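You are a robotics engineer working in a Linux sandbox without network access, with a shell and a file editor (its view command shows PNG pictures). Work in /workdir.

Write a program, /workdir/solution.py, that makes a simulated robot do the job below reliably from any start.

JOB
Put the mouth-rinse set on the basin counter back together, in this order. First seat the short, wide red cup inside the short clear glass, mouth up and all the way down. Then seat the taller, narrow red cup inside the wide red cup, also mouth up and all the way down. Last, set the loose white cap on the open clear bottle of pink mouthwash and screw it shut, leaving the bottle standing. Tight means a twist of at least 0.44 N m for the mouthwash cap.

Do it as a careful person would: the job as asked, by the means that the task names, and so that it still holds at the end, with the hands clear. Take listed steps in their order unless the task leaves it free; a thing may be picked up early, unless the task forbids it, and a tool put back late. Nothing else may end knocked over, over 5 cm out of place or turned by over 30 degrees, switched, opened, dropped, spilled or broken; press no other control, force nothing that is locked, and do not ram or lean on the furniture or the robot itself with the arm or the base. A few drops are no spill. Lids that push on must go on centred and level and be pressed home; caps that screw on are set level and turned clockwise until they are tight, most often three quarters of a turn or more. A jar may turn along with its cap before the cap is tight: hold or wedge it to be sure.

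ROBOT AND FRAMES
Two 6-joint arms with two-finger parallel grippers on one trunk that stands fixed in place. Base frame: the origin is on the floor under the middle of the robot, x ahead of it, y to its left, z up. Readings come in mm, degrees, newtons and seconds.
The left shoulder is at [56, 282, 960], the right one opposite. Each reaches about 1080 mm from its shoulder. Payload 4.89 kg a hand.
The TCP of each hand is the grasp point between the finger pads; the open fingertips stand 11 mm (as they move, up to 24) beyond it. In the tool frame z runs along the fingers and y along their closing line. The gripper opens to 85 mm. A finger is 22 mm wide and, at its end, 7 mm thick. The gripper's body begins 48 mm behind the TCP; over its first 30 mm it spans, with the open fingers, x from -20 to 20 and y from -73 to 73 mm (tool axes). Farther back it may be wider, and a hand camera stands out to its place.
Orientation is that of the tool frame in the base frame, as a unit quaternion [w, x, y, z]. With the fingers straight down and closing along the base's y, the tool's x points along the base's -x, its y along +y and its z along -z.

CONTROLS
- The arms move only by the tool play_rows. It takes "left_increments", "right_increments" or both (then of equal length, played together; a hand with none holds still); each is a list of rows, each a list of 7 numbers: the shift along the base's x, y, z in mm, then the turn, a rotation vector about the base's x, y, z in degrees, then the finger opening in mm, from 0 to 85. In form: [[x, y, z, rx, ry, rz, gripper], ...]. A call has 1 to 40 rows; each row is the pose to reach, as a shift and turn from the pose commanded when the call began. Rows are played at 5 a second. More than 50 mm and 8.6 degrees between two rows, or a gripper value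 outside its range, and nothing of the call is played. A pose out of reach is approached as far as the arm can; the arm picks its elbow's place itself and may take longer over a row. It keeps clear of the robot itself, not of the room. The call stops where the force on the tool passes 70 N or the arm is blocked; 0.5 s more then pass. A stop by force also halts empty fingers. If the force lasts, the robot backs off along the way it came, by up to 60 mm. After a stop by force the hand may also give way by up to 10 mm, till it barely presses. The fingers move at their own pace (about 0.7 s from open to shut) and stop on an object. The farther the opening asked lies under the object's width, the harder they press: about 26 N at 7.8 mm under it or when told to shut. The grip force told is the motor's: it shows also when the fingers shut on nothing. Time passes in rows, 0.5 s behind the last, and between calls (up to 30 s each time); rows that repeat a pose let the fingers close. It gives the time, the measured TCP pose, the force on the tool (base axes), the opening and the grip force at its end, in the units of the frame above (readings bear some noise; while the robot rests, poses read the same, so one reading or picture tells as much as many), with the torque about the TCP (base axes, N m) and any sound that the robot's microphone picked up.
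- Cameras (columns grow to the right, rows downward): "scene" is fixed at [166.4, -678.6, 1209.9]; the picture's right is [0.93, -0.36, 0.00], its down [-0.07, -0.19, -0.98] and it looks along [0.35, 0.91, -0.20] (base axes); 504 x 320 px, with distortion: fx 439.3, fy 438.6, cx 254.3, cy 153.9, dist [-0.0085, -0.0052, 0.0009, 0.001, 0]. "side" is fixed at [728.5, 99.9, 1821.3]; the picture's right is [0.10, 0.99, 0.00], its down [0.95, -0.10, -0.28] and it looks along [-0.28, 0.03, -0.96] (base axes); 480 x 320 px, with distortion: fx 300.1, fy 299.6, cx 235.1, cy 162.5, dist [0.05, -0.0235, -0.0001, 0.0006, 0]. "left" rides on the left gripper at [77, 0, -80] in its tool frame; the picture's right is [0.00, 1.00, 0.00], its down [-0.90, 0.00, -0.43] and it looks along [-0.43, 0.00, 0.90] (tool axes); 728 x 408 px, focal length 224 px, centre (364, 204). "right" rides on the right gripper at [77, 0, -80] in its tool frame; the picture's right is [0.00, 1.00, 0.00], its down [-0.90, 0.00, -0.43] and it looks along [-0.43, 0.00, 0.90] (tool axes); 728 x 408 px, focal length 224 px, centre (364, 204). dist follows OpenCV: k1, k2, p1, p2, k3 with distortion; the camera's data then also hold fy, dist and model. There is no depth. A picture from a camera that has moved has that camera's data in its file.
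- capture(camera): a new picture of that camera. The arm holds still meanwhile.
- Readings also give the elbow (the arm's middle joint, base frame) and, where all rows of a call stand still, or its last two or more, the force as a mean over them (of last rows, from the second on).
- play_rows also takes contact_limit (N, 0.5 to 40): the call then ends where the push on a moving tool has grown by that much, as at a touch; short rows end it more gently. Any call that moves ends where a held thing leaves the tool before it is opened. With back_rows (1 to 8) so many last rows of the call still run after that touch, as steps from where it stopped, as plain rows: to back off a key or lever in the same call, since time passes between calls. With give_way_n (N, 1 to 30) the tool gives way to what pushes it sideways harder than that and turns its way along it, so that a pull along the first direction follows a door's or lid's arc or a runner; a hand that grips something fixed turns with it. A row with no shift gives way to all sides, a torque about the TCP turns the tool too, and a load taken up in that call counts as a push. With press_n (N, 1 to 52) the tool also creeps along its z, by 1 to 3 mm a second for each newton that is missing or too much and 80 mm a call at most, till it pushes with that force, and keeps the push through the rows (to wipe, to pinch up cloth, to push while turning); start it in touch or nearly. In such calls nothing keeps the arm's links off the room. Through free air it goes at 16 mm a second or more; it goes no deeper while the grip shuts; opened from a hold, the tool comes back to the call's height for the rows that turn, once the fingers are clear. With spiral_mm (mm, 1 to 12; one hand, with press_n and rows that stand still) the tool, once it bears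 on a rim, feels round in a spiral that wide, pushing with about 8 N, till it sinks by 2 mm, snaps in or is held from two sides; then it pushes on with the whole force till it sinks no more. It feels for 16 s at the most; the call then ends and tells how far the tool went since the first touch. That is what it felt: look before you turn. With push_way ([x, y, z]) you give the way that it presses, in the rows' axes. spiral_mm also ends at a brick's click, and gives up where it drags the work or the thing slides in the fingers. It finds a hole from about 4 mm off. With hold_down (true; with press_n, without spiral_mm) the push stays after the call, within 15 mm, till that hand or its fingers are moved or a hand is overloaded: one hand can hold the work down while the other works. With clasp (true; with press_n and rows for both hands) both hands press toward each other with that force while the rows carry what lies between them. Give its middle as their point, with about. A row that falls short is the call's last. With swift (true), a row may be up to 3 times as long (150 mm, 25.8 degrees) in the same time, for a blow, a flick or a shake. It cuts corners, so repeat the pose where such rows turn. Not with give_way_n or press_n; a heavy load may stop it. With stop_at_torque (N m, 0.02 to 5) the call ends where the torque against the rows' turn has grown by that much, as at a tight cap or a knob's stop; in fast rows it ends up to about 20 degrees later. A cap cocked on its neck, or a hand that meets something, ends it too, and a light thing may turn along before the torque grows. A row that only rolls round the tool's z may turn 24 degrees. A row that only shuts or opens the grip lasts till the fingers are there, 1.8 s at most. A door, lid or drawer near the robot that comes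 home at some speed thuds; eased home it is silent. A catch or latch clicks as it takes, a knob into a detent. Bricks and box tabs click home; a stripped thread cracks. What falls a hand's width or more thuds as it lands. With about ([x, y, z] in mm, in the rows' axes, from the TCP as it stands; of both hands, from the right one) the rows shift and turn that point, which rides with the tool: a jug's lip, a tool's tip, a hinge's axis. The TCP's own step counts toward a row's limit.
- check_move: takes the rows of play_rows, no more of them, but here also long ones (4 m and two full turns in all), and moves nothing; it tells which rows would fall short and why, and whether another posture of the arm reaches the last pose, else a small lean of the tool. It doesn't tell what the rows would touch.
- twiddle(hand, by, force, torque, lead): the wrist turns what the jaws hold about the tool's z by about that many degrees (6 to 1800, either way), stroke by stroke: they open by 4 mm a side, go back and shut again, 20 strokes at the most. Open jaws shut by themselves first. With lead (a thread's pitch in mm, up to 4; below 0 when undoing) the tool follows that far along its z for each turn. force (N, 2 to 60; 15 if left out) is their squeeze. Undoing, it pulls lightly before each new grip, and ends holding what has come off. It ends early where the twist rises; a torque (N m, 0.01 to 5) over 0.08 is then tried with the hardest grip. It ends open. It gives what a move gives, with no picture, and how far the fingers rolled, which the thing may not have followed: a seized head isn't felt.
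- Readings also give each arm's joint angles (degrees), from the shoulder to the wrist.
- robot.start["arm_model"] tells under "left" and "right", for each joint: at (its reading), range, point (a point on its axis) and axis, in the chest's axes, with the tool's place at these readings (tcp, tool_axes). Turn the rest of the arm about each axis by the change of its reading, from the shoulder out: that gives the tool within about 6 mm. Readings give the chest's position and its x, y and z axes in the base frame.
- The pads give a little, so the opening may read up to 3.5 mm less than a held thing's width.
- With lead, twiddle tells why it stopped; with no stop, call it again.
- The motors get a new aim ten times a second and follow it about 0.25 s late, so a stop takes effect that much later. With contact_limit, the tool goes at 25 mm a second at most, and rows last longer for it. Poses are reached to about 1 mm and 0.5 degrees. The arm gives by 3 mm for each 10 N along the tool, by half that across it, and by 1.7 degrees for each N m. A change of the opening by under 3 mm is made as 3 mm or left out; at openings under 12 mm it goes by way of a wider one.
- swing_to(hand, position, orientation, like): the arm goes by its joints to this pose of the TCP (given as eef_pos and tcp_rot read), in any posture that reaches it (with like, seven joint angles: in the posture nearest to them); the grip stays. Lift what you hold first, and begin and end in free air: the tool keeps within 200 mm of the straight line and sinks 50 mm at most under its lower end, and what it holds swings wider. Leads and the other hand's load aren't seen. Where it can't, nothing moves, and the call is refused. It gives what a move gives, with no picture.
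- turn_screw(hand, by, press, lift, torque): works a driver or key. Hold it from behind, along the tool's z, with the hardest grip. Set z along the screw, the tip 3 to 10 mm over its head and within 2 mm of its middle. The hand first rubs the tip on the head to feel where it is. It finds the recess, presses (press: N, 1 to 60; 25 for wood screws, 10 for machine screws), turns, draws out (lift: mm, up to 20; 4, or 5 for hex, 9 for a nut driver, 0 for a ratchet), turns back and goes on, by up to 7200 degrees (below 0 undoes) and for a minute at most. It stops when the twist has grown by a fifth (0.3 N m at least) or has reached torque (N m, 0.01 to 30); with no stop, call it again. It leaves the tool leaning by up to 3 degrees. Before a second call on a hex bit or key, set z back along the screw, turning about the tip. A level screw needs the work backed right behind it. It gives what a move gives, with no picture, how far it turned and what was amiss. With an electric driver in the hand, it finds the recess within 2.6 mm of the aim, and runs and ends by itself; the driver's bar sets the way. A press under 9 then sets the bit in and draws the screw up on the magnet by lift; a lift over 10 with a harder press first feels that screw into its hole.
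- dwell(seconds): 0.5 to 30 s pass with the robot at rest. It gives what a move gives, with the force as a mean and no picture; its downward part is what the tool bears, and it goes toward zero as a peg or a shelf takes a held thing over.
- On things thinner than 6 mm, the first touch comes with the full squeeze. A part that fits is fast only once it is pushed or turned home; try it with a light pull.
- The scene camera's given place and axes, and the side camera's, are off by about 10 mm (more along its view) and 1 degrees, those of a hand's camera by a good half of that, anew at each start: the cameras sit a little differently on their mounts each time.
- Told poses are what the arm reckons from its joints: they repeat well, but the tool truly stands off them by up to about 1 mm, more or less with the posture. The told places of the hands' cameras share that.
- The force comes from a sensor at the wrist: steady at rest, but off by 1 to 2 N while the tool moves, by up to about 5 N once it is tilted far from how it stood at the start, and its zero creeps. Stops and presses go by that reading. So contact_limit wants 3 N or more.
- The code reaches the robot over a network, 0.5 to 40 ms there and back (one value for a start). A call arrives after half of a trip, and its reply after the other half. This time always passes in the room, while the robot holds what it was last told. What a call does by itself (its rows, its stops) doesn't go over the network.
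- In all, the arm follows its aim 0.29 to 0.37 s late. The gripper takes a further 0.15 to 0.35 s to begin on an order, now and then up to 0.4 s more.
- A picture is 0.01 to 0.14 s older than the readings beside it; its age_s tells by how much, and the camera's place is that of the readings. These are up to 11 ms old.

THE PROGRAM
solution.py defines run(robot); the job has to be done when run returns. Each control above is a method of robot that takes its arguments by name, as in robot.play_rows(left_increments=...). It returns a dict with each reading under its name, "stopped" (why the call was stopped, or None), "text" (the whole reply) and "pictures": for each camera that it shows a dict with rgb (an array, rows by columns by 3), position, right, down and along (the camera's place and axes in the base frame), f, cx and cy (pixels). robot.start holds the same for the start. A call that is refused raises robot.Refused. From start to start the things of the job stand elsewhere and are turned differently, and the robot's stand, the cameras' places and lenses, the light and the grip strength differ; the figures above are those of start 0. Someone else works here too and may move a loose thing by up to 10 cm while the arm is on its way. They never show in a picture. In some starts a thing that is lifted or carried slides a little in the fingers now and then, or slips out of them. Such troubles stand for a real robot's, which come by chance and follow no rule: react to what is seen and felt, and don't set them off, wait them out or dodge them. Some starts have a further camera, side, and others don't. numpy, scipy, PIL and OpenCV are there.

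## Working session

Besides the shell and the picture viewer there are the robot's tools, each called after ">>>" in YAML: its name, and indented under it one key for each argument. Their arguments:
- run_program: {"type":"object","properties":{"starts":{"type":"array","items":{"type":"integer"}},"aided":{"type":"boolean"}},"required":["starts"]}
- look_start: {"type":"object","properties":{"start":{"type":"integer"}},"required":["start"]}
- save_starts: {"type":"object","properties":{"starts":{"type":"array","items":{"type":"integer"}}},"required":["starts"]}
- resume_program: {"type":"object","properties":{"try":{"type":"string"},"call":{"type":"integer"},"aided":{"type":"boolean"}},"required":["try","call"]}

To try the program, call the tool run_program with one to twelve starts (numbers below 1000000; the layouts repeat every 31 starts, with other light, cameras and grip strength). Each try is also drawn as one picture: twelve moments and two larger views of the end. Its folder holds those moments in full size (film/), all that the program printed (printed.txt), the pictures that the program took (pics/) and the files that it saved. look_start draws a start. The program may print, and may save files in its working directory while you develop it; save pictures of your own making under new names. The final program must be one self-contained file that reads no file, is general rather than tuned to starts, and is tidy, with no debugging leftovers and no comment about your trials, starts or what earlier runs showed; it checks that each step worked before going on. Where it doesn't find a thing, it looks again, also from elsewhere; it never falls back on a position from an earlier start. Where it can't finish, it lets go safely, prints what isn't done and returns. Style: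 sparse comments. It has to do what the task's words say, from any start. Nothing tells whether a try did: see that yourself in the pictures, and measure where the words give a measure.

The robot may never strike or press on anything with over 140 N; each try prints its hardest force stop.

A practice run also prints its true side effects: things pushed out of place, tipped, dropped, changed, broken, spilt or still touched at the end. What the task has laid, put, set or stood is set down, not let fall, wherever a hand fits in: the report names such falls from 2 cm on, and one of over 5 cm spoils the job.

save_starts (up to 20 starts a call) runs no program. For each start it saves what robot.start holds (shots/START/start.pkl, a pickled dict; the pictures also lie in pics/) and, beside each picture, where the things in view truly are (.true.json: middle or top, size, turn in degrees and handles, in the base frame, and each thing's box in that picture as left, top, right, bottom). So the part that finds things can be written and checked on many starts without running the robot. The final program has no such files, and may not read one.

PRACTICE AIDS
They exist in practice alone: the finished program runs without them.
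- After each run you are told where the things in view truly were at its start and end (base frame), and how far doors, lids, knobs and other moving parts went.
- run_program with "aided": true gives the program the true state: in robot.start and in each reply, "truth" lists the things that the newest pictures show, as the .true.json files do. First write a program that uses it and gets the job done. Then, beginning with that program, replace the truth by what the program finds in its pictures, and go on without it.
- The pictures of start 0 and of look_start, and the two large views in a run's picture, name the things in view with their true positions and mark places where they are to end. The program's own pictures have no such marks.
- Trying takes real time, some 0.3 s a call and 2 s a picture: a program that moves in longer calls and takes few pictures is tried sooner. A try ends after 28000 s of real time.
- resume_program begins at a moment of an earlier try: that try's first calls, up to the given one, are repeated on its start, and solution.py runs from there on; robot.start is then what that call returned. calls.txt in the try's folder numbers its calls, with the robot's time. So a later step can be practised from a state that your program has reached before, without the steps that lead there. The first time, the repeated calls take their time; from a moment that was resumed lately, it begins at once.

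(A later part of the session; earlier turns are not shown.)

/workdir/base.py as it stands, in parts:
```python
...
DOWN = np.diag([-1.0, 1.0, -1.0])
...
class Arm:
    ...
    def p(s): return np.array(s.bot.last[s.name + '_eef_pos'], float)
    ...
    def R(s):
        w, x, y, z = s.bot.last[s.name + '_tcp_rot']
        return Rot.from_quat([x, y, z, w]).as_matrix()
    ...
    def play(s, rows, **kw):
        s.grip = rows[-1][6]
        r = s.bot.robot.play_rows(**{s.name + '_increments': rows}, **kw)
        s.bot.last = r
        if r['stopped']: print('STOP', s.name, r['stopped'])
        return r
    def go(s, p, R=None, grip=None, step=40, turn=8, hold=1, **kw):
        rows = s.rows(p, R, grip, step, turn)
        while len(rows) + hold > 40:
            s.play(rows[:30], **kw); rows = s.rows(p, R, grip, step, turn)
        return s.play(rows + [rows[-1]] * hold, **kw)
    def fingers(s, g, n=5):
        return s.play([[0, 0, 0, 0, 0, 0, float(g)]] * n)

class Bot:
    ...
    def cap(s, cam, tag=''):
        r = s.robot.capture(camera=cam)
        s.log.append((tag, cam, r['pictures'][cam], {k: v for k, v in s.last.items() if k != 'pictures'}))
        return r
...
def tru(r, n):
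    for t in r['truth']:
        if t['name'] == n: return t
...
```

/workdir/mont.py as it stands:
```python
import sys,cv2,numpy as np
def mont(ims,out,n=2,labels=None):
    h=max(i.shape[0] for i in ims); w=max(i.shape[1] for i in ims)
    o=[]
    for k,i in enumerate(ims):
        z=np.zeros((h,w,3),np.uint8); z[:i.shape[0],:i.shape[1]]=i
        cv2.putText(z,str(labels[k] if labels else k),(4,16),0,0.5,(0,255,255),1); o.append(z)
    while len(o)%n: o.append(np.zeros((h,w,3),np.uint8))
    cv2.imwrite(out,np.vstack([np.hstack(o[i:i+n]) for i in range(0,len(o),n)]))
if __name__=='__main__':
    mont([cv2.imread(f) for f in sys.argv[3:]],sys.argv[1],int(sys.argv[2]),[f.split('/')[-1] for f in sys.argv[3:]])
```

>>> run_program:
  starts: [1,2,3,4,5,6]
  aided: true

```text
start 1: the program ran to its end; ended at 70 s after 54 calls; force stops 0; side effects: mouthwash/cap is still touched; picture: runs/007_start1/film.png
truly, at the start (base frame, mm): wide rinse cup middle [389.0, -46.0, 849.0], turned 127.0 degrees; cup glass top [676.0, -64.0, 829.0], turned 37.0 degrees; tall rinse cup middle [516.0, -37.0, 858.0], turned 118.0 degrees; rinse cup top [389.0, -46.0, 828.0], turned 127.0 degrees; mouthwash bottle middle [780.0, -153.0, 922.0], turned -90.0 degrees; foam soap pump middle [823.0, -339.0, 980.0], slid to -0.0 (shut 0.0, open 7.0); mouthwash cap middle [400.0, 50.0, 844.0], turned -90.0 degrees; foam soap pump collar middle [826.0, -336.0, 949.0], turned -90.0 degrees; short glass middle [676.0, -64.0, 857.0], turned 37.0 degrees
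truly, at the end (base frame, mm): wide rinse cup middle [675.0, -61.0, 854.0], turned 142.0 degrees; cup glass top [676.0, -63.0, 829.0], turned 37.0 degrees; tall rinse cup middle [568.0, -93.0, 842.0], turned 61.0 degrees; rinse cup top [675.0, -61.0, 833.0], turned 142.0 degrees; mouthwash bottle middle [780.0, -153.0, 922.0], turned -90.0 degrees; mouthwash cap middle [699.0, -109.0, 1105.0], turned -102.0 degrees; face wash pump middle [833.0, 19.0, 1021.0], slid to -0.0 (shut 0.0, open 8.0); face wash pump collar middle [837.0, 19.0, 989.0], turned -18.0 degrees; short glass middle [676.0, -63.0, 857.0], turned 37.0 degrees; foam soap pump middle [823.0, -339.0, 980.0], slid to -0.0 (shut 0.0, open 7.0); face wash bottle middle [837.0, 19.0, 905.0], turned -18.0 degrees; foam soap pump collar middle [826.0, -336.0, 949.0], turned -90.0 degrees; foam soap dispenser middle [826.0, -336.0, 883.0], turned -90.0 degrees; faucet lever middle [790.0, 225.0, 928.0], turned to -0.0 degrees (shut 0.0, open 28.0); faucet temperature swivel middle [807.0, 225.0, 899.0], turned to -0.0 degrees (shut -45.0, open 45.0); drain lift rod middle [848.0, 225.0, 863.0], slid to -0.0 (shut 0.0, open 22.0)
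truly, parts that move: foam soap pump slides from 0 (shut) to 7 (open) mm: -0 at the start, -0 to -0 on the way, -0 at the end; face wash pump slides from 0 (shut) to 8 (open) mm: -0 at the start, -0 to -0 on the way, -0 at the end; faucet lever turns from 0 (shut) to 28 (open) degrees: -0 at the start, -0 to -0 on the way, -0 at the end; faucet temperature swivel turns from -45 (shut) to 45 (open) degrees: -0 at the start, -0 to -0 on the way, -0 at the end; drain lift rod slides from 0 (shut) to 22 (open) mm: -0 at the start, -0 to -0 on the way, -0 at the end; flush lever turns from 0 (shut) to 30 (open) degrees: -0 at the start, -0 to -0 on the way, -0 at the end
down wide ([-1.0, -0.0, -27.0], 0) op 4.3 
grip wide ([0.0, -0.0, -27.0], 1) op 31.6 
lift wide ([1.0, 0.0, -27.0], 1) op 31.6 
lift wide ([1.0, 0.0, -27.0], 1) op 31.6 
carry wide ([-0.0, 0.0, -26.0], 1) op 31.6 
carry wide ([-0.0, 0.0, -26.0], 1) op 31.6 
low wide ([0.0, 0.0, -26.0], 1) op 31.6 
STOP left stopped in row 17 (left hand): the force on the tool changed by as much as was asked; the commanded pose now lies on the row's line, as far along as the tool got
seat 881.1 wide ([-1.0, -0.0, -27.0], 0) op 31.6 
end [676.0, -64.0, 854.0] 0 [676.0, -64.0, 857.0]
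moved tall rinse cup [516.0, -37.0, 858.0] [568.0, -93.0, 857.0]
down tall ([0.0, 0.0, -62.0], 84) op 62.0 
grip tall ([-0.0, 0.0, -63.0], 84) op 0.0 
lift tall ([0.0, -0.0, -142.0], 84) op 0.0 
lift tall ([0.0, -0.0, -142.0], 84) op 0.0 
carry tall ([-108.0, -28.0, -143.0], 84) op 0.0 
carry tall ([-108.0, -28.0, -143.0], 84) op 0.0 
low tall ([-108.0, -30.0, -85.0], 84) op 0.0 
seat 892.3 tall ([-108.0, -30.0, -50.0], 84) op 0.0 
end [568.0, -93.0, 842.0] 84 [676.0, -64.0, 857.0]
grip mout ([0.0, 0.0, -5.0], 1) op 41.9 
lift mout ([0.0, 0.0, -5.0], 1) op 41.2 
carry mout ([0.0, 0.0, -5.0], 1) op 41.2 
[780.0, -153.0, 922.0] [780.0, -153.0, 922.0]

start 2: the program ran to its end; ended at 67 s after 52 calls; force stops 0; side effects: rinse cup broken; mouthwash/cap is still touched; picture: runs/007_start2/film.png
truly, at the start (base frame, mm): wide rinse cup middle [455.0, -69.0, 849.0], turned -73.0 degrees; cup glass top [775.0, -25.0, 829.0], turned 125.0 degrees; tall rinse cup middle [628.0, -46.0, 858.0], turned -72.0 degrees; rinse cup top [455.0, -69.0, 828.0], turned -73.0 degrees; mouthwash bottle middle [830.0, -162.0, 922.0], turned -90.0 degrees; foam soap pump middle [873.0, -348.0, 980.0], slid to -0.0 (shut 0.0, open 7.0); foam soap pump collar middle [876.0, -345.0, 949.0], turned -90.0 degrees; toilet roll middle [864.0, -525.0, 878.0], turned -90.0 degrees; foam soap dispenser middle [876.0, -345.0, 883.0], turned -90.0 degrees; mouthwash cap middle [450.0, 50.0, 844.0], turned -90.0 degrees
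truly, at the end (base frame, mm): wide rinse cup middle [775.0, -25.0, 854.0], turned -74.0 degrees; cup glass top [775.0, -25.0, 829.0], turned 125.0 degrees; tall rinse cup middle [774.0, -25.0, 867.0], turned -72.0 degrees; rinse cup top [775.0, -25.0, 833.0], turned -74.0 degrees; mouthwash bottle middle [830.0, -162.0, 922.0], turned -90.0 degrees; mouthwash cap middle [710.0, -94.0, 1102.0], turned -90.0 degrees; face wash pump middle [883.0, 19.0, 1021.0], slid to -0.0 (shut 0.0, open 8.0); face wash pump collar middle [887.0, 19.0, 989.0], turned -18.0 degrees; short glass middle [775.0, -25.0, 857.0], turned 125.0 degrees; face wash bottle middle [887.0, 19.0, 905.0], turned -18.0 degrees; foam soap pump middle [873.0, -348.0, 980.0], slid to -0.0 (shut 0.0, open 7.0); foam soap pump collar middle [876.0, -345.0, 949.0], turned -90.0 degrees; faucet lever middle [840.0, 225.0, 928.0], turned to -0.0 degrees (shut 0.0, open 28.0); foam soap dispenser middle [876.0, -345.0, 883.0], turned -90.0 degrees; faucet temperature swivel middle [857.0, 225.0, 899.0], turned to -0.0 degrees (shut -45.0, open 45.0); drain lift rod middle [898.0, 225.0, 863.0], slid to -0.0 (shut 0.0, open 22.0)
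truly, parts that move: foam soap pump slides from 0 (shut) to 7 (open) mm: -0 at the start, -0 to -0 on the way, -0 at the end; face wash pump slides from 0 (shut) to 8 (open) mm: -0 at the start, -0 to -0 on the way, -0 at the end; faucet lever turns from 0 (shut) to 28 (open) degrees: -0 at the start, -0 to -0 on the way, -0 at the end; faucet temperature swivel turns from -45 (shut) to 45 (open) degrees: -0 at the start, -0 to -0 on the way, -0 at the end; paper holder arm turns from 0 (shut) to 90 (open) degrees: 0 at the start, 0 to 0 on the way, 0 at the end; drain lift rod slides from 0 (shut) to 22 (open) mm: -0 at the start, -0 to -0 on the way, -0 at the end
down wide ([-0.0, -0.0, -27.0], 0) op 5.3 
grip wide ([1.0, -0.0, -27.0], 1) op 31.2 
lift wide ([1.0, 0.0, -27.0], 1) op 31.2 
lift wide ([1.0, 0.0, -27.0], 1) op 31.2 
carry wide ([0.0, 0.0, -27.0], 0) op 31.2 
carry wide ([0.0, 0.0, -27.0], 0) op 31.2 
low wide ([0.0, 0.0, -26.0], 1) op 31.7 
STOP left stopped in row 18 (left hand): the force on the tool changed by as much as was asked; the commanded pose now lies on the row's line, as far along as the tool got
seat 881.2 wide ([1.0, 0.0, -27.0], 1) op 31.7 
end [775.0, -25.0, 854.0] 0 [775.0, -25.0, 857.0]
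down tall ([-0.0, -0.0, -46.0], 0) op 62.4 
grip tall ([-0.0, -0.0, -47.0], 1) op 36.0  heard: crack
lift tall ([-1.0, 0.0, -47.0], 0) op 36.0 
lift tall ([-1.0, 0.0, -47.0], 0) op 36.0 
carry tall ([-0.0, 0.0, -47.0], 0) op 36.0 
carry tall ([-0.0, 0.0, -47.0], 0) op 36.0 
low tall ([-2.0, -0.0, -47.0], 1) op 36.0 
STOP left stopped in row 10 (left hand): the force on the tool changed by as much as was asked; the commanded pose now lies on the row's line, as far along as the tool got
seat 913.7 tall ([-0.0, -0.0, -47.0], 1) op 36.0 
end [774.0, -25.0, 867.0] 0 [775.0, -25.0, 857.0]
grip mout ([-0.0, 0.0, -6.0], 1) op 42.0 
lift mout ([-0.0, 0.0, -6.0], 1) op 42.0 
carry mout ([0.0, 1.0, -7.0], 1) op 42.0 
[830.0, -162.0, 922.0] [830.0, -162.0, 922.0]

start 3: the program ran to its end; ended at 62 s after 52 calls; force stops 0; side effects: mouthwash/cap is still touched; picture: runs/007_start3/film.png
truly, at the start (base frame, mm): wide rinse cup middle [374.0, 29.0, 849.0], turned 91.0 degrees; cup glass top [473.0, 73.0, 829.0], turned 108.0 degrees; tall rinse cup middle [441.0, -25.0, 858.0], turned 92.0 degrees; rinse cup top [374.0, 29.0, 828.0], turned 91.0 degrees; mouthwash bottle middle [748.0, -20.0, 922.0], turned -90.0 degrees; sprayer head middle [418.0, 670.0, 1083.0], turned -128.0 degrees; mouthwash cap middle [400.0, 150.0, 844.0], turned -90.0 degrees; faucet lever middle [790.0, 325.0, 928.0], turned to -0.0 degrees (shut 0.0, open 28.0); bathroom cleaner trigger middle [434.0, 691.0, 1075.0], turned to -0.0 degrees (shut 0.0, open 20.0); foam soap pump middle [791.0, -206.0, 980.0], slid to -0.0 (shut 0.0, open 7.0); short glass middle [473.0, 73.0, 857.0], turned 108.0 degrees; face wash pump middle [833.0, 119.0, 1021.0], slid to -0.0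 (shut 0.0, open 8.0); towel ring top [296.0, 691.0, 1147.0], turned -90.0 degrees
truly, at the end (base frame, mm): wide rinse cup middle [473.0, 73.0, 854.0], turned 92.0 degrees; cup glass top [473.0, 73.0, 829.0], turned 108.0 degrees; tall rinse cup middle [473.0, 73.0, 867.0], turned 92.0 degrees; rinse cup top [473.0, 73.0, 833.0], turned 92.0 degrees; mouthwash bottle middle [748.0, -20.0, 922.0], turned -90.0 degrees; mouthwash cap middle [749.0, -20.0, 1103.0], turned -90.0 degrees; face wash pump middle [833.0, 119.0, 1021.0], slid to -0.0 (shut 0.0, open 8.0); face wash pump collar middle [837.0, 119.0, 989.0], turned -18.0 degrees; foam soap pump middle [791.0, -206.0, 980.0], slid to -0.0 (shut 0.0, open 7.0); foam soap pump collar middle [794.0, -203.0, 949.0], turned -90.0 degrees; face wash bottle middle [837.0, 119.0, 905.0], turned -18.0 degrees; foam soap dispenser middle [794.0, -203.0, 883.0], turned -90.0 degrees; short glass middle [473.0, 73.0, 857.0], turned 108.0 degrees; faucet lever middle [790.0, 325.0, 928.0], turned to -0.0 degrees (shut 0.0, open 28.0); faucet temperature swivel middle [807.0, 325.0, 899.0], turned to -0.0 degrees (shut -45.0, open 45.0); drain lift rod middle [848.0, 325.0, 863.0], slid to -0.0 (shut 0.0, open 22.0)
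truly, parts that move: faucet lever turns from 0 (shut) to 28 (open) degrees: -0 at the start, -0 to -0 on the way, -0 at the end; bathroom cleaner trigger turns from 0 (shut) to 20 (open) degrees: -0 at the start, -0 to -0 on the way, -0 at the end; foam soap pump slides from 0 (shut) to 7 (open) mm: -0 at the start, -0 to -0 on the way, -0 at the end; face wash pump slides from 0 (shut) to 8 (open) mm: -0 at the start, -0 to -0 on the way, -0 at the end; faucet temperature swivel turns from -45 (shut) to 45 (open) degrees: -0 at the start, -0 to -0 on the way, -0 at the end; flush lever turns from 0 (shut) to 30 (open) degrees: -0 at the start, -0 to -0 on the way, -0 at the end; paper holder arm turns from 0 (shut) to 90 (open) degrees: 0 at the start, 0 to 0 on the way, 0 at the end; drain lift rod slides from 0 (shut) to 22 (open) mm: -0 at the start, -0 to -0 on the way, -0 at the end
down wide ([-0.0, 0.0, -27.0], 0) op 4.3 
grip wide ([-0.0, 0.0, -27.0], 0) op 32.0 
lift wide ([0.0, -0.0, -26.0], 0) op 32.0 
lift wide ([0.0, -0.0, -26.0], 0) op 32.0 
carry wide ([0.0, -0.0, -27.0], 0) op 32.0 
carry wide ([0.0, -0.0, -27.0], 0) op 32.0 
low wide ([0.0, 0.0, -27.0], 0) op 32.0 
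STOP left stopped in row 17 (left hand): the force on the tool changed by as much as was asked; the commanded pose now lies on the row's line, as far along as the tool got
seat 881.1 wide ([-0.0, -0.0, -27.0], 0) op 32.0 
end [473.0, 73.0, 854.0] 0 [473.0, 73.0, 857.0]
down tall ([-0.0, -0.0, -45.0], 0) op 62.4 
grip tall ([-0.0, -0.0, -46.0], 0) op 40.6 
lift tall ([-0.0, 0.0, -46.0], 0) op 40.6 
lift tall ([-0.0, 0.0, -46.0], 0) op 40.6 
carry tall ([-1.0, 0.0, -46.0], 0) op 40.6 
carry tall ([-1.0, 0.0, -46.0], 0) op 40.6 
low tall ([-0.0, 0.0, -46.0], 0) op 40.6 
STOP left stopped in row 10 (left hand): the force on the tool changed by as much as was asked; the commanded pose now lies on the row's line, as far along as the tool got
seat 913.0 tall ([-0.0, -0.0, -46.0], 0) op 40.6 
end [473.0, 73.0, 867.0] 0 [473.0, 73.0, 857.0]
grip mout ([0.0, 0.0, -6.0], 1) op 42.1 
lift mout ([1.0, 0.0, -7.0], 1) op 42.1 
carry mout ([0.0, -0.0, -7.0], 1) op 42.1 
[748.0, -20.0, 922.0] [748.0, -20.0, 922.0]

start 4: the program ran to its end; ended at 64 s after 52 calls; force stops 0; side effects: mouthwash/cap is still touched; picture: runs/007_start4/film.png
truly, at the start (base frame, mm): wide rinse cup middle [442.0, -38.0, 849.0], turned -144.0 degrees; cup glass top [596.0, -64.0, 829.0], turned 29.0 degrees; tall rinse cup middle [355.0, -52.0, 858.0], turned 117.0 degrees; rinse cup top [442.0, -38.0, 828.0], turned -144.0 degrees; mouthwash bottle middle [780.0, -28.0, 922.0], turned -90.0 degrees; mouthwash cap middle [400.0, 100.0, 844.0], turned -90.0 degrees; face wash pump middle [833.0, 69.0, 1021.0], slid to -0.0 (shut 0.0, open 8.0); short glass middle [596.0, -64.0, 857.0], turned 29.0 degrees; face wash pump collar middle [837.0, 69.0, 989.0], turned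 -18.0 degrees
truly, at the end (base frame, mm): wide rinse cup middle [596.0, -64.0, 854.0], turned -143.0 degrees; cup glass top [596.0, -64.0, 829.0], turned 29.0 degrees; tall rinse cup middle [596.0, -65.0, 867.0], turned 117.0 degrees; rinse cup top [596.0, -64.0, 833.0], turned -143.0 degrees; mouthwash bottle middle [780.0, -28.0, 922.0], turned -90.0 degrees; mouthwash cap middle [762.0, -21.0, 1102.0], turned -90.0 degrees; face wash pump middle [833.0, 69.0, 1021.0], slid to -0.0 (shut 0.0, open 8.0); face wash pump collar middle [837.0, 69.0, 989.0], turned -18.0 degrees; foam soap pump middle [823.0, -214.0, 980.0], slid to -0.0 (shut 0.0, open 7.0); face wash bottle middle [837.0, 69.0, 905.0], turned -18.0 degrees; foam soap pump collar middle [826.0, -211.0, 949.0], turned -90.0 degrees; short glass middle [596.0, -64.0, 857.0], turned 29.0 degrees; foam soap dispenser middle [826.0, -211.0, 883.0], turned -90.0 degrees; faucet lever middle [790.0, 275.0, 928.0], turned to -0.0 degrees (shut 0.0, open 28.0); faucet temperature swivel middle [807.0, 275.0, 899.0], turned to -0.0 degrees (shut -45.0, open 45.0); drain lift rod middle [848.0, 275.0, 863.0], slid to -0.0 (shut 0.0, open 22.0)
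truly, parts that move: face wash pump slides from 0 (shut) to 8 (open) mm: -0 at the start, -0 to -0 on the way, -0 at the end; faucet lever turns from 0 (shut) to 28 (open) degrees: -0 at the start, -0 to -0 on the way, -0 at the end; faucet temperature swivel turns from -45 (shut) to 45 (open) degrees: -0 at the start, -0 to -0 on the way, -0 at the end; foam soap pump slides from 0 (shut) to 7 (open) mm: -0 at the start, -0 to -0 on the way, -0 at the end; flush lever turns from 0 (shut) to 30 (open) degrees: -0 at the start, -0 to -0 on the way, -0 at the end; drain lift rod slides from 0 (shut) to 22 (open) mm: -0 at the start, -0 to -0 on the way, -0 at the end; paper holder arm turns from 0 (shut) to 90 (open) degrees: 0 at the start, 0 to 0 on the way, 0 at the end
down wide ([0.0, -0.0, -26.0], 0) op 4.8 
grip wide ([0.0, 0.0, -27.0], 0) op 30.8 
lift wide ([0.0, -0.0, -26.0], 0) op 30.8 
lift wide ([0.0, -0.0, -26.0], 0) op 30.8 
carry wide ([0.0, 1.0, -27.0], 0) op 30.8 
carry wide ([0.0, 1.0, -27.0], 0) op 30.8 
low wide ([-0.0, 0.0, -27.0], 0) op 30.8 
STOP left stopped in row 17 (left hand): the force on the tool changed by as much as was asked; the commanded pose now lies on the row's line, as far along as the tool got
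seat 880.8 wide ([-0.0, 0.0, -27.0], 0) op 31.3 
end [596.0, -64.0, 854.0] 0 [596.0, -64.0, 857.0]
down tall ([0.0, -0.0, -46.0], 0) op 62.1 
grip tall ([-0.0, -0.0, -47.0], 0) op 40.5 
lift tall ([0.0, -0.0, -46.0], 1) op 40.5 
lift tall ([0.0, -0.0, -46.0], 1) op 40.5 
carry tall ([1.0, -0.0, -46.0], 0) op 40.5 
carry tall ([1.0, -0.0, -46.0], 0) op 40.5 
low tall ([-1.0, -0.0, -46.0], 1) op 40.5 
STOP left stopped in row 10 (left hand): the force on the tool changed by as much as was asked; the commanded pose now lies on the row's line, as far along as the tool got
seat 913.6 tall ([0.0, -0.0, -47.0], 0) op 40.7 
end [596.0, -65.0, 867.0] 0 [596.0, -64.0, 857.0]
grip mout ([-0.0, -0.0, -6.0], 1) op 42.1 
lift mout ([0.0, -0.0, -6.0], 0) op 42.1 
carry mout ([0.0, -0.0, -6.0], 0) op 42.1 
[780.0, -28.0, 922.0] [780.0, -28.0, 922.0]

start 5: the program ran to its end; ended at 61 s after 52 calls; force stops 0; side effects: rinse cup broken; mouthwash/cap is still touched; picture: runs/007_start5/film.png
truly, at the start (base frame, mm): wide rinse cup middle [420.0, -46.0, 849.0], turned -82.0 degrees; cup glass top [614.0, -86.0, 829.0], turned 45.0 degrees; tall rinse cup middle [492.0, -111.0, 858.0], turned -162.0 degrees; rinse cup top [420.0, -46.0, 828.0], turned -82.0 degrees; mouthwash bottle middle [726.0, -120.0, 922.0], turned -90.0 degrees; mouthwash cap middle [400.0, 50.0, 844.0], turned -90.0 degrees; foam soap pump middle [769.0, -306.0, 980.0], slid to -0.0 (shut 0.0, open 7.0); foam soap pump collar middle [772.0, -303.0, 949.0], turned -90.0 degrees; short glass middle [614.0, -86.0, 857.0], turned 45.0 degrees; face wash pump middle [833.0, 19.0, 1021.0], slid to -0.0 (shut 0.0, open 8.0); faucet lever middle [790.0, 225.0, 928.0], turned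 to -0.0 degrees (shut 0.0, open 28.0); face wash pump collar middle [837.0, 19.0, 989.0], turned -18.0 degrees; foam soap dispenser middle [772.0, -303.0, 883.0], turned -90.0 degrees
truly, at the end (base frame, mm): wide rinse cup middle [614.0, -86.0, 854.0], turned -81.0 degrees; cup glass top [614.0, -86.0, 829.0], turned 45.0 degrees; tall rinse cup middle [614.0, -88.0, 867.0], turned -164.0 degrees; rinse cup top [614.0, -86.0, 833.0], turned -81.0 degrees; mouthwash bottle middle [726.0, -120.0, 922.0], turned -90.0 degrees; mouthwash cap middle [701.0, -106.0, 1105.0], turned -105.0 degrees; face wash pump middle [833.0, 19.0, 1021.0], slid to -0.0 (shut 0.0, open 8.0); face wash pump collar middle [837.0, 19.0, 989.0], turned -18.0 degrees; foam soap pump middle [769.0, -306.0, 980.0], slid to -0.0 (shut 0.0, open 7.0); foam soap pump collar middle [772.0, -303.0, 949.0], turned -90.0 degrees; short glass middle [614.0, -86.0, 857.0], turned 45.0 degrees; face wash bottle middle [837.0, 19.0, 905.0], turned -18.0 degrees; foam soap dispenser middle [772.0, -303.0, 883.0], turned -90.0 degrees; faucet lever middle [790.0, 225.0, 928.0], turned to -0.0 degrees (shut 0.0, open 28.0); faucet temperature swivel middle [807.0, 225.0, 899.0], turned to -0.0 degrees (shut -45.0, open 45.0); drain lift rod middle [848.0, 225.0, 863.0], slid to -0.0 (shut 0.0, open 22.0)
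truly, parts that move: foam soap pump slides from 0 (shut) to 7 (open) mm: -0 at the start, -0 to -0 on the way, -0 at the end; face wash pump slides from 0 (shut) to 8 (open) mm: -0 at the start, -0 to -0 on the way, -0 at the end; faucet lever turns from 0 (shut) to 28 (open) degrees: -0 at the start, -0 to -0 on the way, -0 at the end; faucet temperature swivel turns from -45 (shut) to 45 (open) degrees: -0 at the start, -0 to -0 on the way, -0 at the end; drain lift rod slides from 0 (shut) to 22 (open) mm: -0 at the start, -0 to -0 on the way, -0 at the end; flush lever turns from 0 (shut) to 30 (open) degrees: -0 at the start, -0 to -0 on the way, -0 at the end
down wide ([0.0, 0.0, -27.0], 0) op 4.5 
grip wide ([0.0, 0.0, -27.0], 0) op 31.6 
lift wide ([-0.0, -0.0, -27.0], 0) op 31.9 
lift wide ([-0.0, -0.0, -27.0], 0) op 31.9 
carry wide ([-0.0, -1.0, -26.0], 0) op 31.9 
carry wide ([-0.0, -1.0, -26.0], 0) op 31.9 
low wide ([0.0, 0.0, -27.0], 0) op 31.9 
STOP left stopped in row 17 (left hand): the force on the tool changed by as much as was asked; the commanded pose now lies on the row's line, as far along as the tool got
seat 881.3 wide ([-0.0, -0.0, -27.0], 0) op 31.9 
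end [614.0, -86.0, 854.0] 0 [614.0, -86.0, 857.0]
down tall ([-0.0, -0.0, -46.0], 0) op 61.6 
grip tall ([-0.0, 0.0, -47.0], 0) op 36.4  heard: crack
lift tall ([0.0, -0.0, -47.0], 0) op 36.1 
lift tall ([0.0, -0.0, -47.0], 0) op 36.1 
carry tall ([0.0, 0.0, -44.0], 1) op 35.6 
carry tall ([0.0, 0.0, -44.0], 1) op 35.6 
low tall ([0.0, -1.0, -44.0], 1) op 35.6 
STOP left stopped in row 11 (left hand): the force on the tool changed by as much as was asked; the commanded pose now lies on the row's line, as far along as the tool got
seat 911.1 tall ([-0.0, -1.0, -44.0], 1) op 35.6 
end [614.0, -88.0, 867.0] 0 [614.0, -86.0, 857.0]
grip mout ([0.0, 0.0, -6.0], 1) op 42.0 
lift mout ([0.0, 0.0, -7.0], 1) op 42.0 
carry mout ([1.0, -0.0, -4.0], 0) op 41.2 
[726.0, -120.0, 922.0] [726.0, -120.0, 922.0]

start 6: the program ran to its end; ended at 66 s after 54 calls; force stops 0; side effects: face wash pump was pressed out of turn; mouthwash/cap is still touched; picture: runs/007_start6/film.png
truly, at the start (base frame, mm): wide rinse cup middle [460.0, 45.0, 849.0], turned -46.0 degrees; cup glass top [644.0, -4.0, 829.0], turned 138.0 degrees; tall rinse cup middle [712.0, 91.0, 858.0], turned -85.0 degrees; rinse cup top [460.0, 45.0, 828.0], turned -46.0 degrees; mouthwash bottle middle [780.0, 11.0, 922.0], turned -90.0 degrees; mouthwash cap middle [400.0, 150.0, 844.0], turned -90.0 degrees; sprayer head middle [417.0, 671.0, 1083.0], turned -128.0 degrees; short glass middle [644.0, -4.0, 857.0], turned 138.0 degrees; faucet lever middle [790.0, 325.0, 928.0], turned to -0.0 degrees (shut 0.0, open 28.0); foam soap pump middle [823.0, -175.0, 980.0], slid to -0.0 (shut 0.0, open 7.0); hand soap pump middle [706.0, 616.0, 1024.0], slid to -0.0 (shut 0.0, open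 14.0); face wash pump middle [833.0, 120.0, 1021.0], slid to -0.0 (shut 0.0, open 8.0); faucet temperature swivel middle [807.0, 325.0, 899.0], turned to -0.0 degrees (shut -45.0, open 45.0); foam soap pump collar middle [826.0, -172.0, 949.0], turned -90.0 degrees; face wash pump collar middle [837.0, 119.0, 989.0], turned -18.0 degrees; hand soap pump collar middle [712.0, 622.0, 984.0], turned -30.0 degrees
truly, at the end (base frame, mm): wide rinse cup middle [644.0, -4.0, 854.0], turned -45.0 degrees; cup glass top [644.0, -4.0, 829.0], turned 138.0 degrees; tall rinse cup middle [646.0, -3.0, 867.0], turned -89.0 degrees; rinse cup top [644.0, -4.0, 833.0], turned -45.0 degrees; mouthwash bottle middle [780.0, 11.0, 922.0], turned -90.0 degrees; mouthwash cap middle [779.0, 11.0, 1103.0], turned -90.0 degrees; face wash pump middle [831.0, 117.0, 1021.0], slid to -0.0 (shut 0.0, open 8.0); face wash pump collar middle [836.0, 117.0, 989.0], turned -15.0 degrees; foam soap pump middle [823.0, -175.0, 980.0], slid to -0.0 (shut 0.0, open 7.0); foam soap pump collar middle [826.0, -172.0, 949.0], turned -90.0 degrees; face wash bottle middle [836.0, 117.0, 905.0], turned -15.0 degrees; short glass middle [644.0, -4.0, 857.0], turned 138.0 degrees; foam soap dispenser middle [826.0, -172.0, 883.0], turned -90.0 degrees; faucet lever middle [790.0, 325.0, 928.0], turned to -0.0 degrees (shut 0.0, open 28.0); faucet temperature swivel middle [807.0, 325.0, 899.0], turned to -0.0 degrees (shut -45.0, open 45.0); drain lift rod middle [848.0, 325.0, 863.0], slid to -0.0 (shut 0.0, open 22.0)
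truly, parts that move: faucet lever turns from 0 (shut) to 28 (open) degrees: -0 at the start, -0 to -0 on the way, -0 at the end; foam soap pump slides from 0 (shut) to 7 (open) mm: -0 at the start, -0 to -0 on the way, -0 at the end; hand soap pump slides from 0 (shut) to 14 (open) mm: -0 at the start, -0 to -0 on the way, -0 at the end; face wash pump slides from 0 (shut) to 8 (open) mm: -0 at the start, -0 to -0 on the way, -0 at the end; faucet temperature swivel turns from -45 (shut) to 45 (open) degrees: -0 at the start, -0 to -0 on the way, -0 at the end; drain lift rod slides from 0 (shut) to 22 (open) mm: -0 at the start, -0 to -0 on the way, -0 at the end; paper holder arm turns from 0 (shut) to 90 (open) degrees: 0 at the start, 0 to 0 on the way, 0 at the end; flush lever turns from 0 (shut) to 30 (open) degrees: -0 at the start, -0 to -0 on the way, -0 at the end
down wide ([0.0, 0.0, -27.0], 0) op 6.1 
grip wide ([0.0, 0.0, -27.0], 0) op 30.9 
lift wide ([0.0, 0.0, -28.0], 0) op 31.3 
lift wide ([0.0, 0.0, -28.0], 0) op 31.3 
carry wide ([0.0, -0.0, -27.0], 0) op 31.3 
carry wide ([0.0, -0.0, -27.0], 0) op 31.3 
low wide ([-0.0, 0.0, -28.0], 0) op 31.3 
STOP left stopped in row 16 (left hand): the force on the tool changed by as much as was asked; the commanded pose now lies on the row's line, as far along as the tool got
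seat 881.5 wide ([0.0, 0.0, -28.0], 1) op 31.3 
end [644.0, -4.0, 854.0] 0 [644.0, -4.0, 857.0]
moved tall rinse cup [712.0, 91.0, 858.0] [761.0, 133.0, 858.0]
down tall ([2.0, 1.0, -46.0], 0) op 61.9 
grip tall ([2.0, -0.0, -47.0], 1) op 38.9 
lift tall ([2.0, 0.0, -46.0], 1) op 38.9 
lift tall ([2.0, 0.0, -46.0], 1) op 38.9 
carry tall ([1.0, 1.0, -46.0], 1) op 38.9 
carry tall ([1.0, 1.0, -46.0], 1) op 38.9 
low tall ([2.0, 0.0, -47.0], 1) op 38.9 
STOP left stopped in row 10 (left hand): the force on the tool changed by as much as was asked; the commanded pose now lies on the row's line, as far along as the tool got
seat 913.8 tall ([2.0, 0.0, -47.0], 1) op 38.9 
end [646.0, -3.0, 867.0] 0 [644.0, -4.0, 857.0]
grip mout ([-1.0, -0.0, -7.0], 1) op 42.0 
lift mout ([-1.0, -0.0, -7.0], 1) op 42.0 
carry mout ([-0.0, -0.0, -7.0], 1) op 42.0 
[780.0, 11.0, 922.0] [780.0, 11.0, 922.0]
```

```bash
cd /workdir; cat > show.py <<'E'
import sys,pickle,cv2
from mont import mont
log=pickle.load(open(sys.argv[1]+'/log.pkl','rb'))
idx=eval(sys.argv[2])
mont([log[i][2]['rgb'][...,::-1] for i in idx],'v/a.png',int(sys.argv[3]) if len(sys.argv)>3 else 3,[f'{i} {log[i][0]}' for i in idx])
E
ls runs/007_start1/pics/*.png | tr '\n' ' '; sed -n 18,30p runs/007_start1/calls.txt; python3 mont.py v/a.png 2 $(ls runs/007_start1/pics/*.png | sed -n '13,16p') $(ls runs/007_start6/pics/*.png | sed -n '14,17p')
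```

```text
runs/007_start1/pics/000_left.png runs/007_start1/pics/000_right.png runs/007_start1/pics/000_scene.png runs/007_start1/pics/000_side.png runs/007_start1/pics/003_left.png runs/007_start1/pics/004_left.png runs/007_start1/pics/008_left.png runs/007_start1/pics/012_left.png runs/007_start1/pics/014_left.png runs/007_start1/pics/015_left.png runs/007_start1/pics/018_left.png runs/007_start1/pics/022_left.png runs/007_start1/pics/025_left.png runs/007_start1/pics/026_left.png runs/007_start1/pics/030_left.png runs/007_start1/pics/032_left.png runs/007_start1/pics/036_left.png runs/007_start1/pics/038_left.png runs/007_start1/pics/039_left.png runs/007_start1/pics/041_left.png runs/007_start1/pics/045_left.png runs/007_start1/pics/049_left.png runs/007_start1/pics/051_left.png runs/007_start1/pics/054_left.png runs/007_start1/pics/057_left.png runs/007_start1/pics/060_left.png runs/007_start1/pics/061_left.png runs/007_start1/pics/063_left.png runs/007_start1/pics/064_left.png 18 24.7 s capture
19 27.2 s play_rows
20 29.3 s play_rows
21 29.3 s capture
22 29.4 s capture
23 31.3 s play_rows
24 32.8 s play_rows
25 32.8 s capture
26 34.1 s play_rows
27 34.1 s capture
28 35.6 s play_rows
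29 38.3 s play_rows
30 38.3 s capture
```

View /workdir/v/a.png

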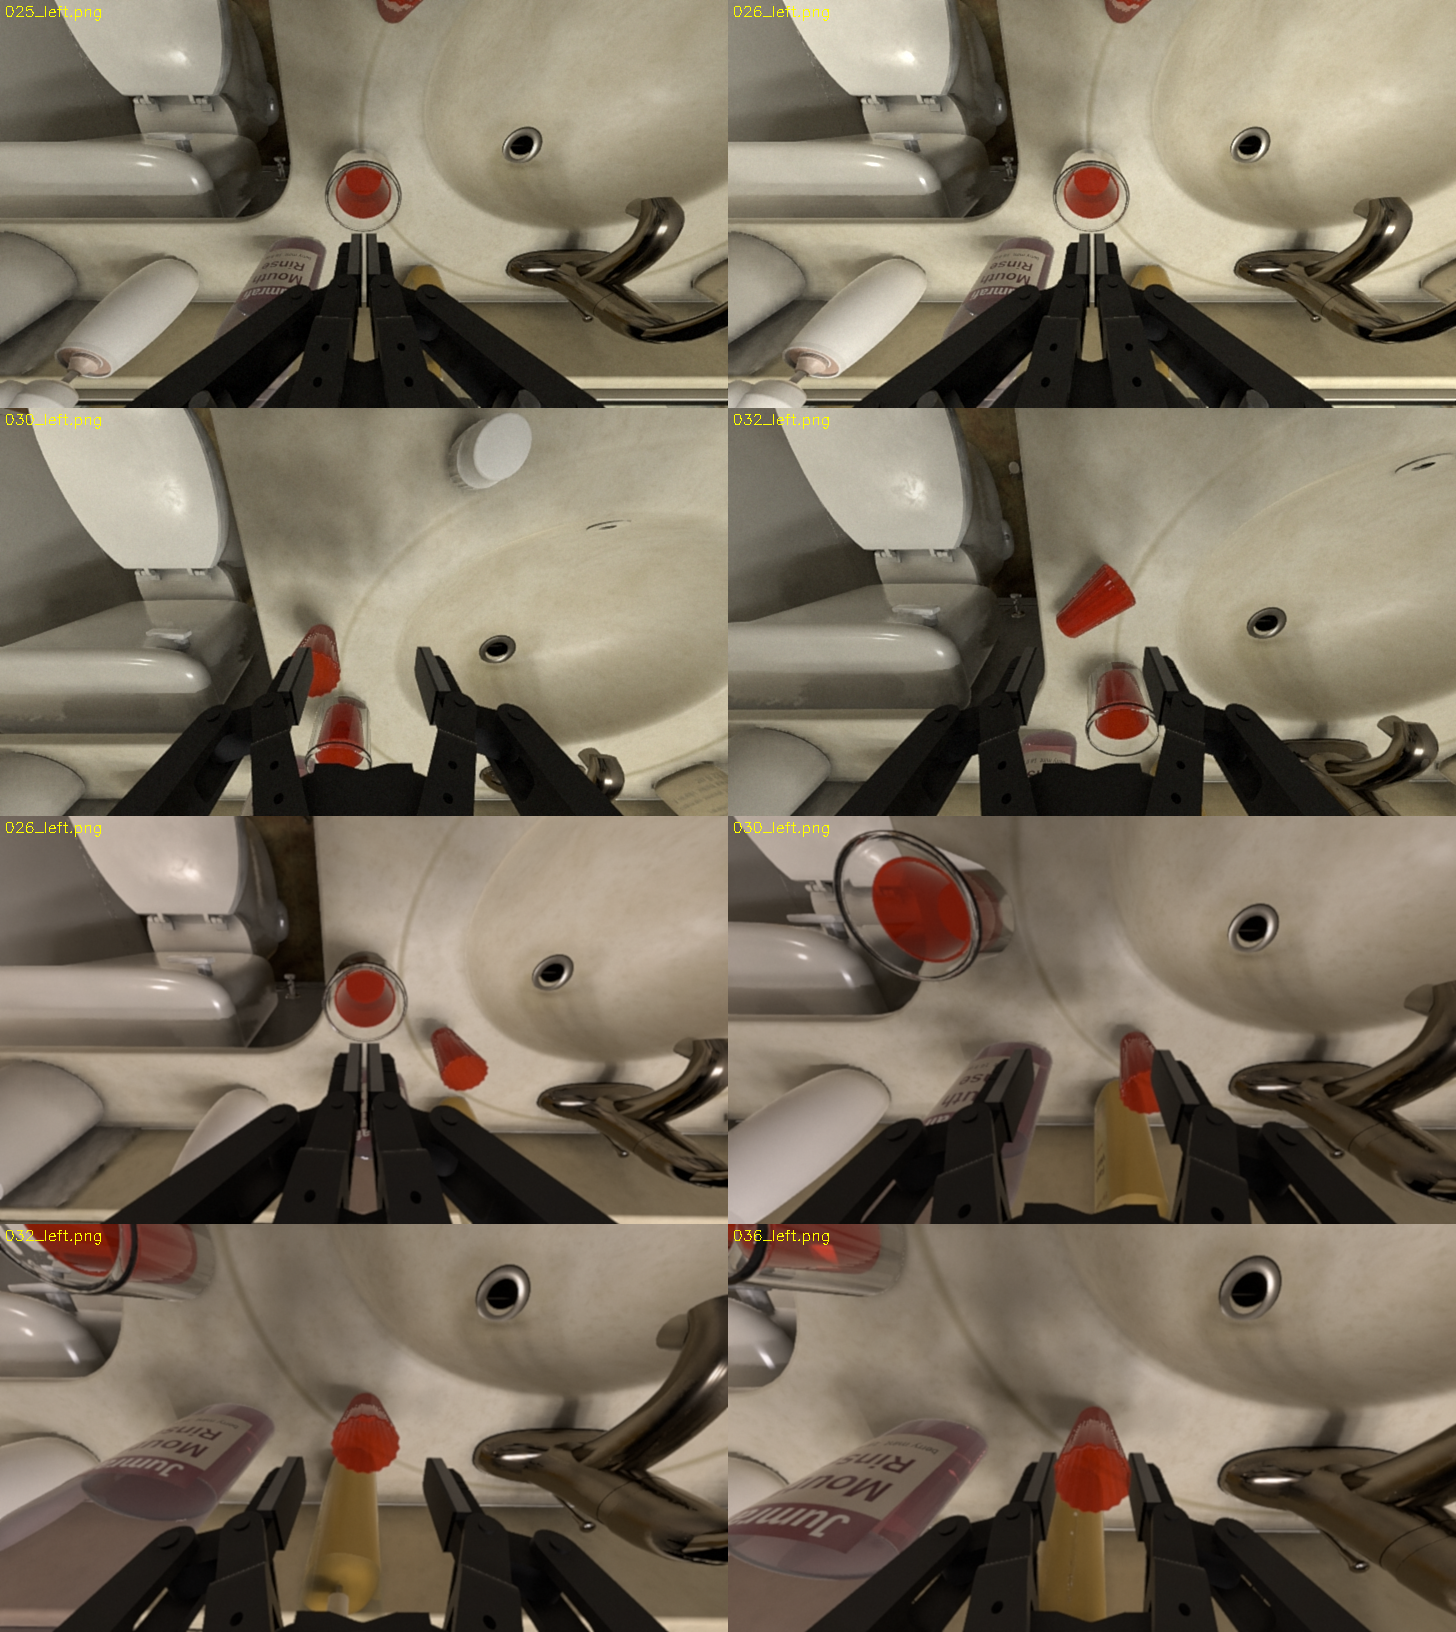

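```bash
cd /workdir; cat > e7.py <<'E'
def run(robot):
    b = Bot(robot); L = b.right; R = b.left
    def T(n):
        for cam in ('right', 'scene', 'side', 'left'):
            try: t = tru(b.cap(cam, n), n)
            except robot.Refused: continue
            if t: return t
    out = []
    def show(tag, n):
        t = tru(b.last, n)
        x = [l for l in b.last['text'].split('\n') if not l.startswith(('left', 'right', 'chest', 'time', 'stopped'))]
        out.append(f"{tag}{t and np.round(np.array(t['centre']) - L.p).astype(int).tolist()}{t and t['tilt']}{x or ''}".replace(' ', ''))
    def flush(n): print(n[:4], *out); out.clear()
    R.go([450, 400, 1200], DOWN)
    L.go([520, -20, 1150], DOWN)
    g = T('short glass')['centre']
    for n, top, op in [('wide rinse cup', 874, 31), ('tall rinse cup', 892, 19)]:
        L.go([520, -20, 1100], DOWN, grip=0)
        c = T(n)['centre']
        L.go([c[0], c[1], 1000], DOWN)
        for k in range(3):
            L.go([c[0], c[1], 940], DOWN)
            t = T(n); d = t['centre']
            if np.hypot(d[0] - c[0], d[1] - c[1]) < 3: break
            print('moved', n, c, d, t['tilt'], b.last['time']); c = d
        L.go([c[0], c[1], top + 4], DOWN, step=15); show('d', n)
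        L.fingers(op); show('g', n)
        L.go([c[0], c[1], 985], DOWN, step=20); show('l', n)
        d = T('short glass')['centre']
        if np.hypot(d[0] - g[0], d[1] - g[1]) > 3: print('moved glass', g, d)
        g = d
        L.go([g[0], g[1], 985], DOWN, step=20); show('c', n)
        d = T('short glass')['centre']
        if np.hypot(d[0] - g[0], d[1] - g[1]) > 3:
            print('moved glass', g, d); g = d
            L.go([g[0], g[1], 985], DOWN, step=20)
        L.go([g[0], g[1], top + 25], DOWN, step=15); show('lo', n)
        L.go([g[0], g[1], top], DOWN, step=2, contact_limit=4); show('seat%.1f' % L.p[2], n)
        L.fingers(0)
        L.go([g[0], g[1], 985], DOWN, step=20); show('end', n); flush(n)
    n = 'mouthwash cap'
    L.go([520, 50, 1100], DOWN, grip=70)
    c = T(n)['centre']
    for k in range(3):
        L.go([c[0], c[1], 940], DOWN)
        d = T(n)['centre']
        if np.hypot(d[0] - c[0], d[1] - c[1]) < 3: break
        print('moved', n, c, d); c = d
    L.go([c[0], c[1], 851], DOWN, step=20)
    L.fingers(0); show('g', n)
    L.go([c[0], c[1], 1070], DOWN, step=20); show('l', n)
    t = T('mouthwash bottle')['centre']
    L.go([t[0] - 30, t[1], 1070], DOWN, step=20); show('c', n); flush(n)
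E
sed -i "s/if r\['stopped'\]: print/if r['stopped'] and 'as much as was asked' not in r['stopped']: print/" base.py
cat base.py e7.py > solution.py
```

```text
(no output)
```

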